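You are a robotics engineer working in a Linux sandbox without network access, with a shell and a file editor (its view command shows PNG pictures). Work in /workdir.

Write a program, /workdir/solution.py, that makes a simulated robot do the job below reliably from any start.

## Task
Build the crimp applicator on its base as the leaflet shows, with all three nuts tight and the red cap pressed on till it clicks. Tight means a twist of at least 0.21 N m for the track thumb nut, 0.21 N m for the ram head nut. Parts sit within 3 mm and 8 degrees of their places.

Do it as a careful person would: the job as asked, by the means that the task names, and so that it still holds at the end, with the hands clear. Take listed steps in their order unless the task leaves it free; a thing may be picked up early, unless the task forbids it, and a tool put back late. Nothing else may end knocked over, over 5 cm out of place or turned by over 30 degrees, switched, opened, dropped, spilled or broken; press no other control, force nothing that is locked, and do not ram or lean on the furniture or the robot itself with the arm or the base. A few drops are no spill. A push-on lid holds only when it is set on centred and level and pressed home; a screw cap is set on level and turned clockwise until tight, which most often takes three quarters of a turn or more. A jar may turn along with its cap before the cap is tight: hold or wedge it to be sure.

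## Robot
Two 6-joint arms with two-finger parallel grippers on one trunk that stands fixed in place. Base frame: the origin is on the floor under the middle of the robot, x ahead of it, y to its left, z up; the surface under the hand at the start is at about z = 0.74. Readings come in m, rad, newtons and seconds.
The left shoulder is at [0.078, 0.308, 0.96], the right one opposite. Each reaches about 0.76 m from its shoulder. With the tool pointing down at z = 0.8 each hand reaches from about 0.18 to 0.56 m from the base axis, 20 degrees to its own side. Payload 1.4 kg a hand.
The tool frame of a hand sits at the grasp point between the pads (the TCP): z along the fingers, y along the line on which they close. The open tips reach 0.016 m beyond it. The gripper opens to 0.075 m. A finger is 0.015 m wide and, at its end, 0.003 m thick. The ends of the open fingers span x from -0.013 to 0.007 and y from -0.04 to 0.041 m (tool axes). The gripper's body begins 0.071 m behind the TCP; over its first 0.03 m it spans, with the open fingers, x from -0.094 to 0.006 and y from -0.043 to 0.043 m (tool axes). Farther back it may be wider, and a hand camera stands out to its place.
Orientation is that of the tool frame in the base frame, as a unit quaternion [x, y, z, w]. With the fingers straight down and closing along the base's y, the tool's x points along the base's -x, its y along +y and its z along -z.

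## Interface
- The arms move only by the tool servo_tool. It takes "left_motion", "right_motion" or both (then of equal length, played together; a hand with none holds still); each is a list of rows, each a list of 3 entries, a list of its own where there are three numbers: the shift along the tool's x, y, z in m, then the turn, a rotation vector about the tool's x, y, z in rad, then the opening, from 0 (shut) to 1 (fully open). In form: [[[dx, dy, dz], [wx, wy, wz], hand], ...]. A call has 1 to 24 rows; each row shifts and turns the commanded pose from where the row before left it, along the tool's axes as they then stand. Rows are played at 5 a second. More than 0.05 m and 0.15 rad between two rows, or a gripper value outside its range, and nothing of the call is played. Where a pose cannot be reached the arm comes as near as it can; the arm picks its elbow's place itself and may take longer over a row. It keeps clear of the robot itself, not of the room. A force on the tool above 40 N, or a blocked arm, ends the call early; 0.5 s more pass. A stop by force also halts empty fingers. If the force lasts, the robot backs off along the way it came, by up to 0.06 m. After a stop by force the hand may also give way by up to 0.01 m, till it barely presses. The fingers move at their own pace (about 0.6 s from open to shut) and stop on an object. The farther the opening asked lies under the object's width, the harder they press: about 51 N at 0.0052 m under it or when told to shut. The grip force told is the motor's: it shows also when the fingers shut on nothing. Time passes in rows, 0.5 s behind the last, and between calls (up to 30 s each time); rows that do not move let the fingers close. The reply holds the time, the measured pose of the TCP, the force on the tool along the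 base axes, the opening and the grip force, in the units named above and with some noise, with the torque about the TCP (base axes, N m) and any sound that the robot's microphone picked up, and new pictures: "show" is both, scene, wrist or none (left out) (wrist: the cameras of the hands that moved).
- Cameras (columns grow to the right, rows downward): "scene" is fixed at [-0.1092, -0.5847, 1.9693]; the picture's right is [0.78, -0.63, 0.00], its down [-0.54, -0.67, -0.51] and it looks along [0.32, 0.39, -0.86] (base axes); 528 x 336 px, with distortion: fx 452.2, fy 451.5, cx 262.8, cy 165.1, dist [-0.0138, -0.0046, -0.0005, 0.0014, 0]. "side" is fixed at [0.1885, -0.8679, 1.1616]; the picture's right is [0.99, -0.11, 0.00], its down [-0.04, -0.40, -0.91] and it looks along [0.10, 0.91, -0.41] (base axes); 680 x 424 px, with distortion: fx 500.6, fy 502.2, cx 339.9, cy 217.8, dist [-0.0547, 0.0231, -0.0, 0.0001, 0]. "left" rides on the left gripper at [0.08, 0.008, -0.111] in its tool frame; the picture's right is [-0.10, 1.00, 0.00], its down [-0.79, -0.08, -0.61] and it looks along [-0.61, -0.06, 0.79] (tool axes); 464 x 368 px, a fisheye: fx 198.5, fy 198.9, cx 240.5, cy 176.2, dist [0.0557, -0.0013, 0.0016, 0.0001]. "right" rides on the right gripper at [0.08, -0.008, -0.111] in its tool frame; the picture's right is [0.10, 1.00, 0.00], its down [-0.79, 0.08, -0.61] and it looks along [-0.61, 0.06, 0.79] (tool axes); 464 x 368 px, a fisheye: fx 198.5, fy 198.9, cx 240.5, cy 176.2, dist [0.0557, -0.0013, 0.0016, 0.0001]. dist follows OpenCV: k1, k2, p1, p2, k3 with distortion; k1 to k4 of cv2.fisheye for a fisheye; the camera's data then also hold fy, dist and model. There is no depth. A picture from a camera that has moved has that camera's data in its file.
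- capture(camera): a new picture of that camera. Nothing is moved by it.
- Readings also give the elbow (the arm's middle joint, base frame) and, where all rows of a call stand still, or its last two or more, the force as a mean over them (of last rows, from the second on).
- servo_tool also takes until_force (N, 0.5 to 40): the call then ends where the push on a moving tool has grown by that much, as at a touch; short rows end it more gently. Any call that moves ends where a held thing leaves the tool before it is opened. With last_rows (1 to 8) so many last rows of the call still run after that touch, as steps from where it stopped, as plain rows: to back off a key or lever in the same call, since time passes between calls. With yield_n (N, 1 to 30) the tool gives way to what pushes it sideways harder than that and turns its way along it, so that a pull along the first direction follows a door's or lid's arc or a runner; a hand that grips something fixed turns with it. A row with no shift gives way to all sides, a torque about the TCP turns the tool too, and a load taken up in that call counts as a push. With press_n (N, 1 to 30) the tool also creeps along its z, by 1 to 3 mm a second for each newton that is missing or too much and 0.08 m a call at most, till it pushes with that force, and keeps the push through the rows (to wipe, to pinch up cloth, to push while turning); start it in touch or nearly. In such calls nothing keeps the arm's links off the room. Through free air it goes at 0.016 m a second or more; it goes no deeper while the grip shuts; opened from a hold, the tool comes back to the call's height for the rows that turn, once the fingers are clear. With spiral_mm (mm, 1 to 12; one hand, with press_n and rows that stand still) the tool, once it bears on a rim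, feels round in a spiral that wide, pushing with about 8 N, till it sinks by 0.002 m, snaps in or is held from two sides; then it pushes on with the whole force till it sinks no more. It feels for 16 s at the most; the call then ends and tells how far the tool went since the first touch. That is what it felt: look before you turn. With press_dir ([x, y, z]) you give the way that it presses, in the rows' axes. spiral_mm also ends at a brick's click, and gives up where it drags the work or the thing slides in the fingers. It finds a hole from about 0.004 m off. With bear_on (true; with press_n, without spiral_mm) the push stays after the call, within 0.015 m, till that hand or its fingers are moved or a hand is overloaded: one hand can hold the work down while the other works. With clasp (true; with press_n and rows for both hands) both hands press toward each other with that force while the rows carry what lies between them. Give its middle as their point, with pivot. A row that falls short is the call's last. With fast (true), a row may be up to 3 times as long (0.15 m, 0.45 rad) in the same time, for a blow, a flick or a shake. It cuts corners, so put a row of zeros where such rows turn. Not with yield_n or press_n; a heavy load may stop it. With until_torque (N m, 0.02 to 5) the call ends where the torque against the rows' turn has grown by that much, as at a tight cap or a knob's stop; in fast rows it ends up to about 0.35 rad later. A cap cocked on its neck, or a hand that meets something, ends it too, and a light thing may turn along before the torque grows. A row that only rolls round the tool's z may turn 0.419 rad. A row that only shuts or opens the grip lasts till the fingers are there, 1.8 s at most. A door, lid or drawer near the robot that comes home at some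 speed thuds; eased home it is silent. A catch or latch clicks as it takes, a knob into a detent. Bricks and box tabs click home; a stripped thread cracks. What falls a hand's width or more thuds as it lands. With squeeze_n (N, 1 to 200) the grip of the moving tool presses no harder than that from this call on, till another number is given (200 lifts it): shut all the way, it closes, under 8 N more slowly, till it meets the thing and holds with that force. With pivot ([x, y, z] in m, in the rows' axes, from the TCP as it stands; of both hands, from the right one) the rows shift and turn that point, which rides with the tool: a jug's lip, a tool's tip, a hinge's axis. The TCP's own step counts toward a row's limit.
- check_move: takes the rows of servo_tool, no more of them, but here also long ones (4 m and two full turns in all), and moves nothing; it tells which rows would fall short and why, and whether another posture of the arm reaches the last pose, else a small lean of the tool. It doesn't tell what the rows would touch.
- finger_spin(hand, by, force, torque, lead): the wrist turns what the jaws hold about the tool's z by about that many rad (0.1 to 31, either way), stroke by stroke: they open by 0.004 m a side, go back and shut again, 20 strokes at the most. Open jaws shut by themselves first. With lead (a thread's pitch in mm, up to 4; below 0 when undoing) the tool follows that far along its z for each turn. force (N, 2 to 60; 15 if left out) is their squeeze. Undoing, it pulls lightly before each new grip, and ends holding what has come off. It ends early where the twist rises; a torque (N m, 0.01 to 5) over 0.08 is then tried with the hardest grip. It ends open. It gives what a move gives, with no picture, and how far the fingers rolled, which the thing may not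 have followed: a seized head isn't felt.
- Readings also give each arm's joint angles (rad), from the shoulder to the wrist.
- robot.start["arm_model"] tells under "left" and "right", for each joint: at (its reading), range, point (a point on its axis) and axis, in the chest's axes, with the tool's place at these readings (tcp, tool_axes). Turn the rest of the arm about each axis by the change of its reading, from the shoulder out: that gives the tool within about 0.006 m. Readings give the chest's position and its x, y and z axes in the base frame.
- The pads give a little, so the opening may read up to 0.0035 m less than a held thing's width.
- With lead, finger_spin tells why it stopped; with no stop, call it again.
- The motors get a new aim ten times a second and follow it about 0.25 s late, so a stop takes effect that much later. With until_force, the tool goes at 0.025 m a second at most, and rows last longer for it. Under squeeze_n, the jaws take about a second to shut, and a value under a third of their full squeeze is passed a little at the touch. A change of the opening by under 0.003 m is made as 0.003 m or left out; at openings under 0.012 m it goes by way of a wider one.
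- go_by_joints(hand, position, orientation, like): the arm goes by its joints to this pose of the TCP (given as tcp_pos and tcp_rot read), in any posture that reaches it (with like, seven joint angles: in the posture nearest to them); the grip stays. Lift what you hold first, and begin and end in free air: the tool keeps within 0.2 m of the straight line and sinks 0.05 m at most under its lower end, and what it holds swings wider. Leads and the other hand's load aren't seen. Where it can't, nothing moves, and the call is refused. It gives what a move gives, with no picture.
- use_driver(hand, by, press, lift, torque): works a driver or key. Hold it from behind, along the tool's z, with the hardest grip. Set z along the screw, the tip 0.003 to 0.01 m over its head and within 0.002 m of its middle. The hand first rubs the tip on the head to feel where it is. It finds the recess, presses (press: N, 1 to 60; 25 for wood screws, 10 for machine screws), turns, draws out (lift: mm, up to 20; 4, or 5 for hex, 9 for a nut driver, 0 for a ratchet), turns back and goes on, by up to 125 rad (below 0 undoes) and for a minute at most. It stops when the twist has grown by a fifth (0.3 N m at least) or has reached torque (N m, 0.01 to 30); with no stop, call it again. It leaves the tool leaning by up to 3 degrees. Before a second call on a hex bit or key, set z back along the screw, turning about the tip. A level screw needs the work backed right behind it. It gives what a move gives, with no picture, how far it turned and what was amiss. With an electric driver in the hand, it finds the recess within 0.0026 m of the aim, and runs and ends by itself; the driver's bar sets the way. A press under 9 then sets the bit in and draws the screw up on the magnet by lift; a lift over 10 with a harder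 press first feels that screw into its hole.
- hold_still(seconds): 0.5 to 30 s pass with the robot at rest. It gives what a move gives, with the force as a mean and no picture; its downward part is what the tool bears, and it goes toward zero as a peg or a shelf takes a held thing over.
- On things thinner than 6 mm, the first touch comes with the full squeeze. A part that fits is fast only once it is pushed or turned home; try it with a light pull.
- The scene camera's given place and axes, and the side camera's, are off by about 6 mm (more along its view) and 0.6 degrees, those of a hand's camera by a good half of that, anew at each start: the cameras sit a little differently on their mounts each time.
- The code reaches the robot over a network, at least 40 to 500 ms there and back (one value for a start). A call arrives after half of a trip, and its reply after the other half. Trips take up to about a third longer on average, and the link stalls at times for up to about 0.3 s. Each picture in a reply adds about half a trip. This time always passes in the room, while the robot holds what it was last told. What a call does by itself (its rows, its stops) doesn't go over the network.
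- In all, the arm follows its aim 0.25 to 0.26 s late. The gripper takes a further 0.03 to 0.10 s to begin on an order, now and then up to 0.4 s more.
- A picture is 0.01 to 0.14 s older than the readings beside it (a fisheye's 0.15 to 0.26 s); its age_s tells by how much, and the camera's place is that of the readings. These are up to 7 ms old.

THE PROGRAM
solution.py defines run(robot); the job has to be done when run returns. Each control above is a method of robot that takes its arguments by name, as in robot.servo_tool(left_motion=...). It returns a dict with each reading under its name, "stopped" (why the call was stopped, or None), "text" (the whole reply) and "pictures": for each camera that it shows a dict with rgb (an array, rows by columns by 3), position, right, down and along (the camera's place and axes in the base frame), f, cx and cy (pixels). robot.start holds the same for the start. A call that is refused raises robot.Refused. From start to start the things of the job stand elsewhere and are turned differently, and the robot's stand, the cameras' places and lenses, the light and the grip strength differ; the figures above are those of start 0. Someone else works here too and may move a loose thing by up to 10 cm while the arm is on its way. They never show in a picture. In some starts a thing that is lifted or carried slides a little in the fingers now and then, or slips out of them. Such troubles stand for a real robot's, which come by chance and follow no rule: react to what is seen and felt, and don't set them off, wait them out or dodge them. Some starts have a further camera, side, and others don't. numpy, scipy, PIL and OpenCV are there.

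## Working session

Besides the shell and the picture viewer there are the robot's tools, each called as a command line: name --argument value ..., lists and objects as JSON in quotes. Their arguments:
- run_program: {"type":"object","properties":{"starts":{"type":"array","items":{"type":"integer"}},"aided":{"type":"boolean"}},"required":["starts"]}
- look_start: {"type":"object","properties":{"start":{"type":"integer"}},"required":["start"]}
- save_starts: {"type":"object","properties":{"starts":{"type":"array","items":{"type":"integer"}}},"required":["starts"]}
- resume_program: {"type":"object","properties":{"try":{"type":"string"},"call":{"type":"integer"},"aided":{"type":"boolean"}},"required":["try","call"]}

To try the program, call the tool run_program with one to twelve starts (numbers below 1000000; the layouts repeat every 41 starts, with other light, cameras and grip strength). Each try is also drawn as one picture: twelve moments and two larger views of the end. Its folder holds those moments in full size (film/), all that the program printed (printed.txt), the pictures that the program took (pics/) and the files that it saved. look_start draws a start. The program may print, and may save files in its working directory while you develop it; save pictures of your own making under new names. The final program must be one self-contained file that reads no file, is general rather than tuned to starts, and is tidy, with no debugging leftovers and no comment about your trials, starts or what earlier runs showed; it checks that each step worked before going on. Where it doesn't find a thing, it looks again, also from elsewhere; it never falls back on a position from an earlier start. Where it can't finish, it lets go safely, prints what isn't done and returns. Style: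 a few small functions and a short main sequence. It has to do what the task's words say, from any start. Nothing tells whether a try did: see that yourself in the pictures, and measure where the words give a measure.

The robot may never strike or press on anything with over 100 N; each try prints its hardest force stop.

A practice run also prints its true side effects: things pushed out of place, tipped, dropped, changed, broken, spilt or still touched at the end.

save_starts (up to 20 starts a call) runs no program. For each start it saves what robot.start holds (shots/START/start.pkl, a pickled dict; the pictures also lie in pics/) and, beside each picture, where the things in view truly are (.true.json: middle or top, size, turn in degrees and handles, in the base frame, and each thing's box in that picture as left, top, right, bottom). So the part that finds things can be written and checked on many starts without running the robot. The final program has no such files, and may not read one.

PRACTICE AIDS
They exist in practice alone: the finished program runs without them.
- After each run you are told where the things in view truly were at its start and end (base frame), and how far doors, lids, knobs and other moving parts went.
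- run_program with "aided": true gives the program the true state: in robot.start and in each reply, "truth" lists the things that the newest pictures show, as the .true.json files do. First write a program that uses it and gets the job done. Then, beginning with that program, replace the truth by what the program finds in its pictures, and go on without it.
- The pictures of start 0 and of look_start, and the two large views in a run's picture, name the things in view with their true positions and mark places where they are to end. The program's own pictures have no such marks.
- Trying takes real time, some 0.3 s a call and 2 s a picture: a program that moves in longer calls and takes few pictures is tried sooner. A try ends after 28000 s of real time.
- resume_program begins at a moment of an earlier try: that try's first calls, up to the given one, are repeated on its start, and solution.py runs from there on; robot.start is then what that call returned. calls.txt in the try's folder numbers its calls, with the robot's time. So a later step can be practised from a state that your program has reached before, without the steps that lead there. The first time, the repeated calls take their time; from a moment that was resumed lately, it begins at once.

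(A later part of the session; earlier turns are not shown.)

View /workdir/v/ends_073_0.png

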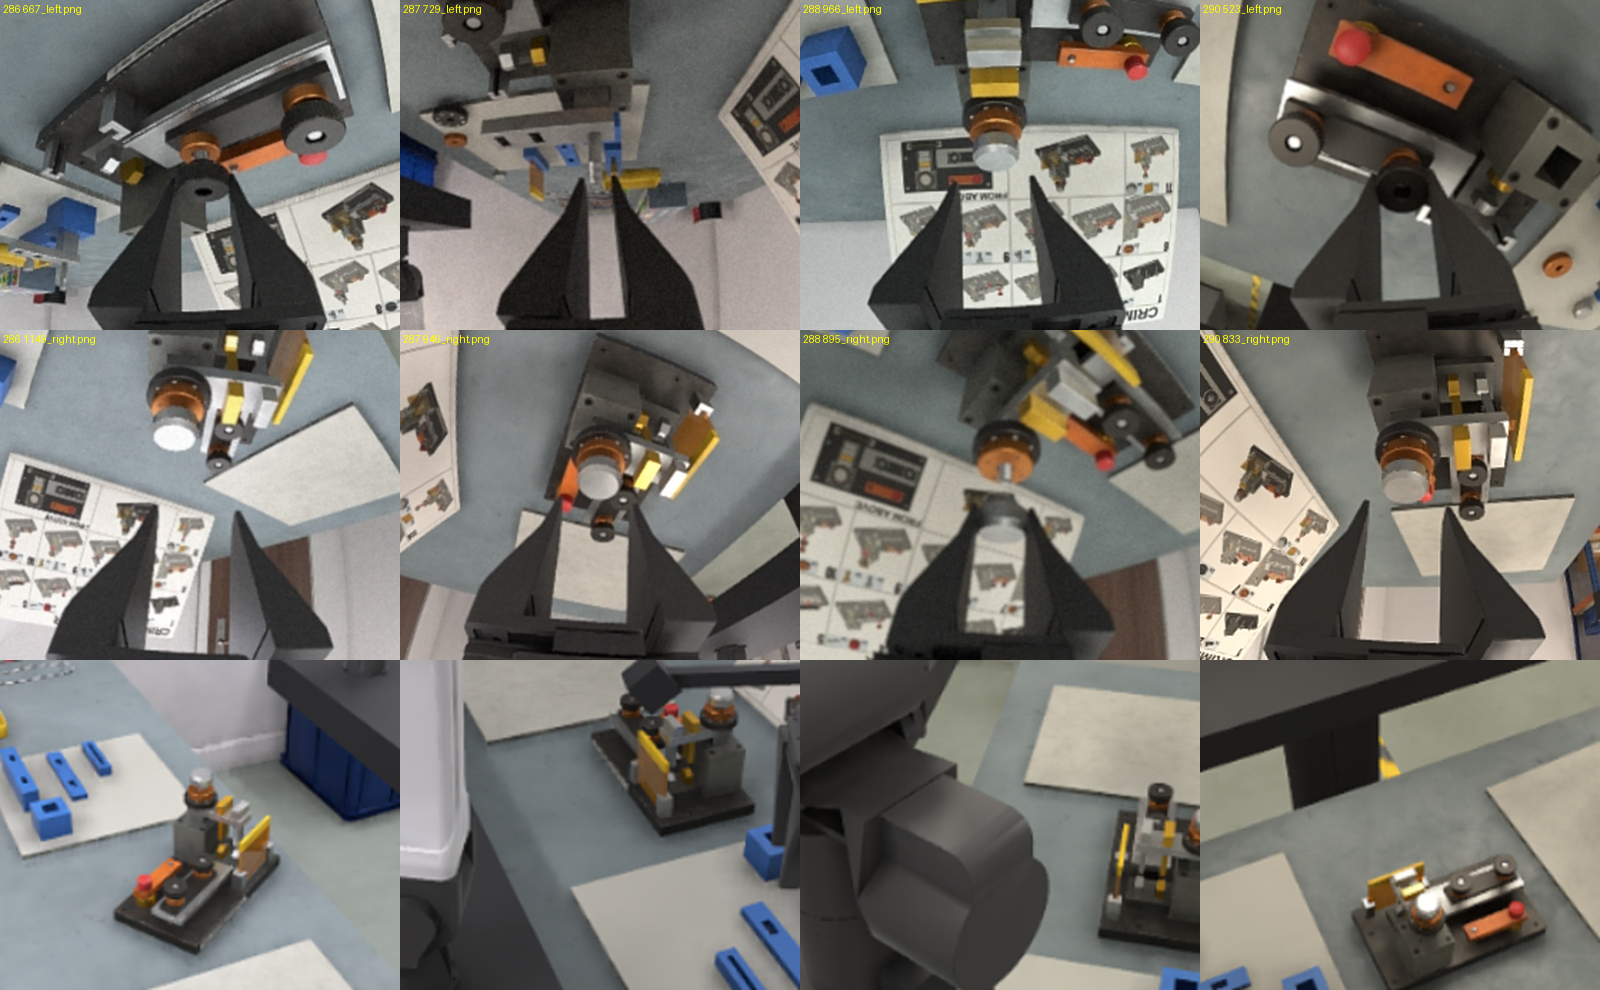

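View /workdir/v/ends_073_1.png

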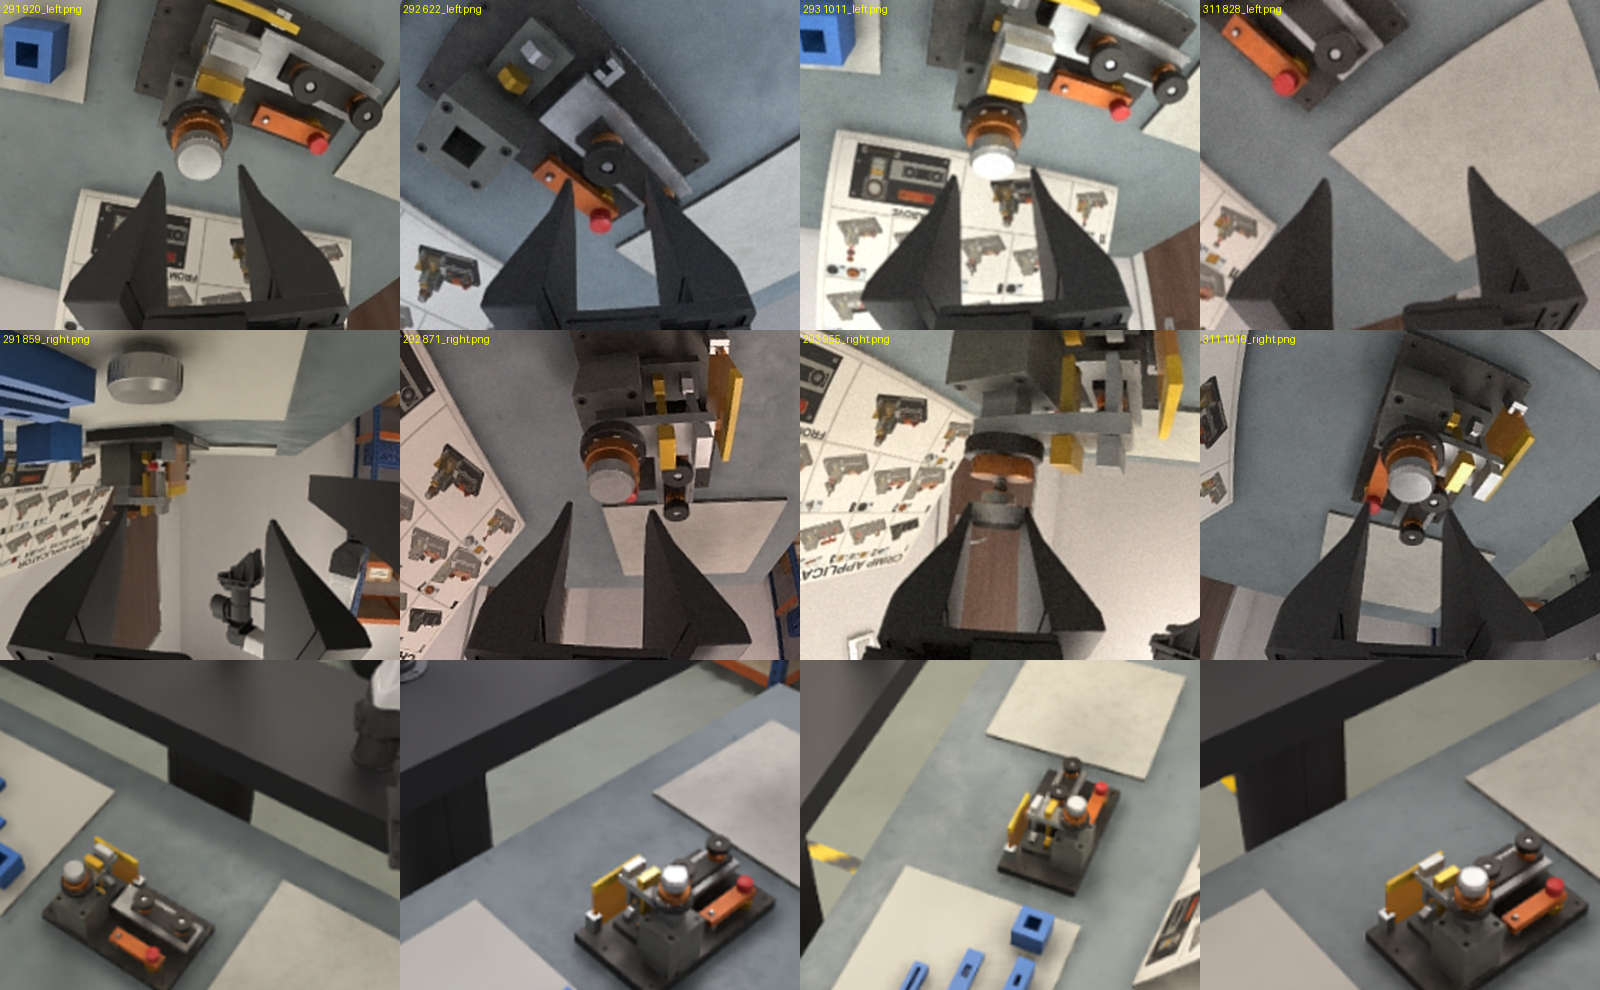

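View /workdir/v/ends_073_2.png

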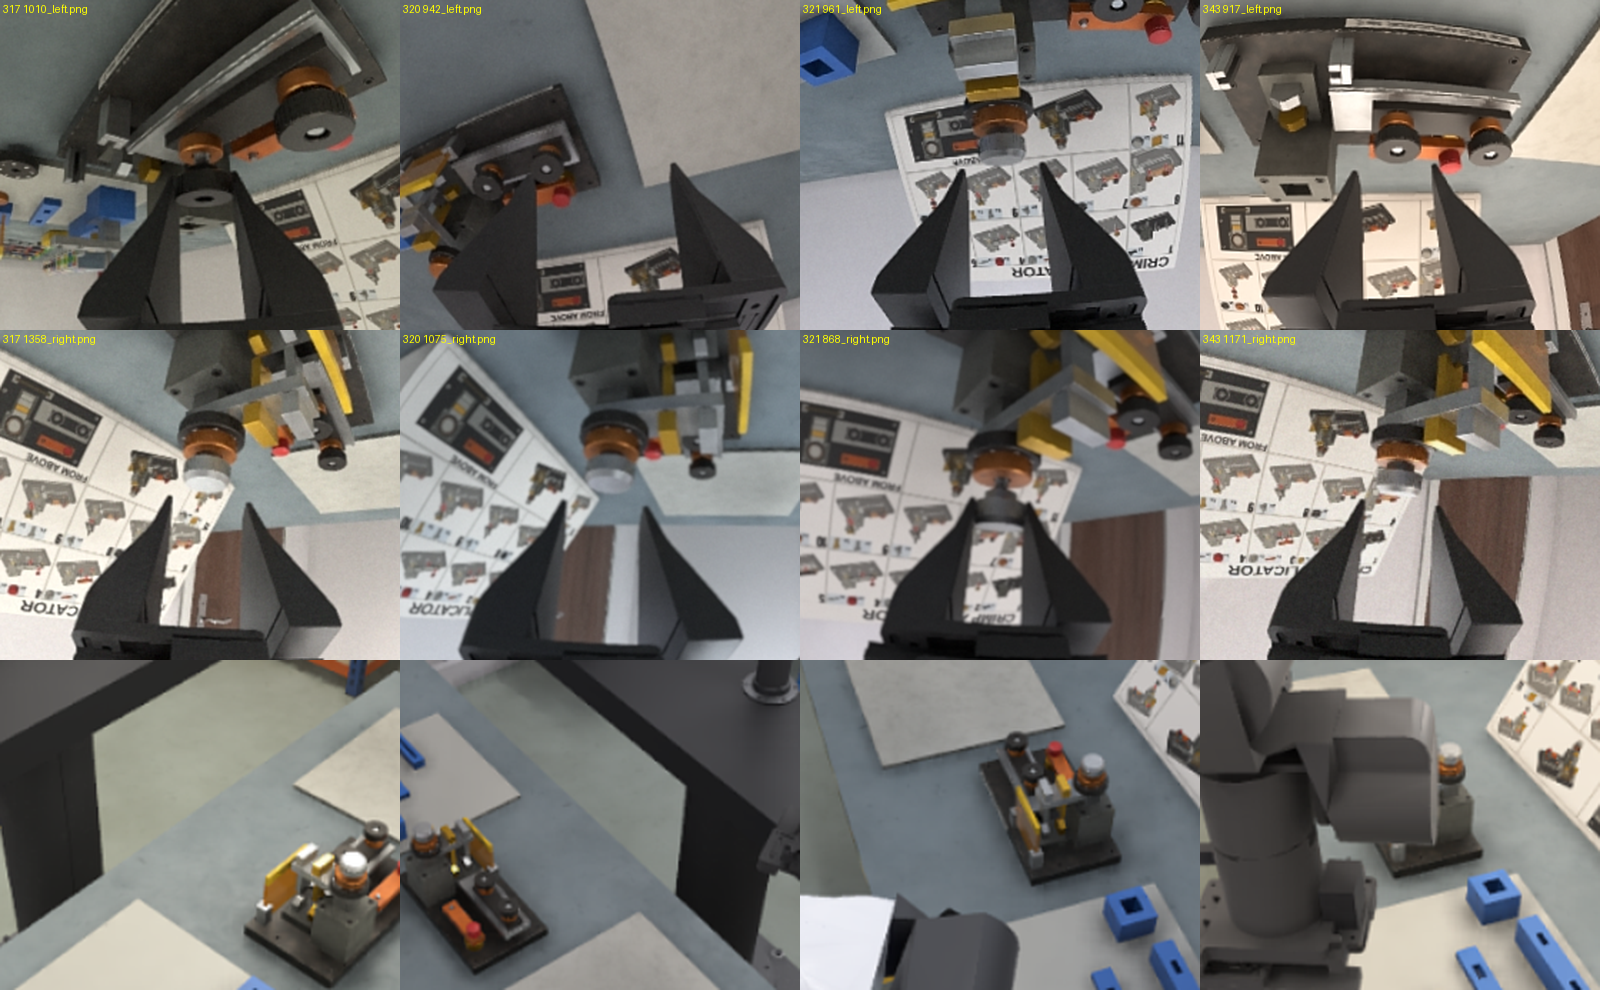

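```bash
cd /workdir && python -m py_compile solution.py && echo compiles && grep -nE "^(import|from) " solution.py; echo "--- file access / truth / trial remarks:"; grep -nE "open\(|pickle|json|imwrite|imread|np\.(load|save)|truth|DEBUG|debug|TODO|trial|earlier run|start [0-9]+" solution.py | head; echo "--- main:"; sed -n '/^def run(/,$p' solution.py; cmp solution.py final_v3.py && echo "identical to the tried build"
```

```text
compiles
2:import contextlib
3:import copy
4:import itertools
5:from dataclasses import dataclass
6:from functools import cached_property, lru_cache
8:import cv2
9:import numpy as np
10:from scipy.ndimage import gaussian_filter
11:from scipy.optimize import least_squares, milp
12:from scipy.sparse.csgraph import dijkstra
13:from scipy.spatial import ConvexHull, cKDTree
14:from scipy.spatial.transform import Rotation
--- file access / truth / trial remarks:
882:        """The room of the joints for these poses, by the motors' readings and in truth."""
--- main:
def run(robot):
    arms, bench, to_do = [Arm(robot, "left"), Arm(robot, "right")], None, list(STEPS)
    try:
        bench = Bench(arms, calibrate(arms))
        while to_do:
            carry_out(bench, to_do[0])
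            to_do.pop(0)
        print("The applicator is built: the cap has clicked and the three nuts are tight.")
    except Trouble as trouble:
        print(f"Stopped, as {trouble}. Not done: {', '.join(step.kind.name for step in to_do)}.")
    if bench:
        leave(bench)
identical to the tried build
```

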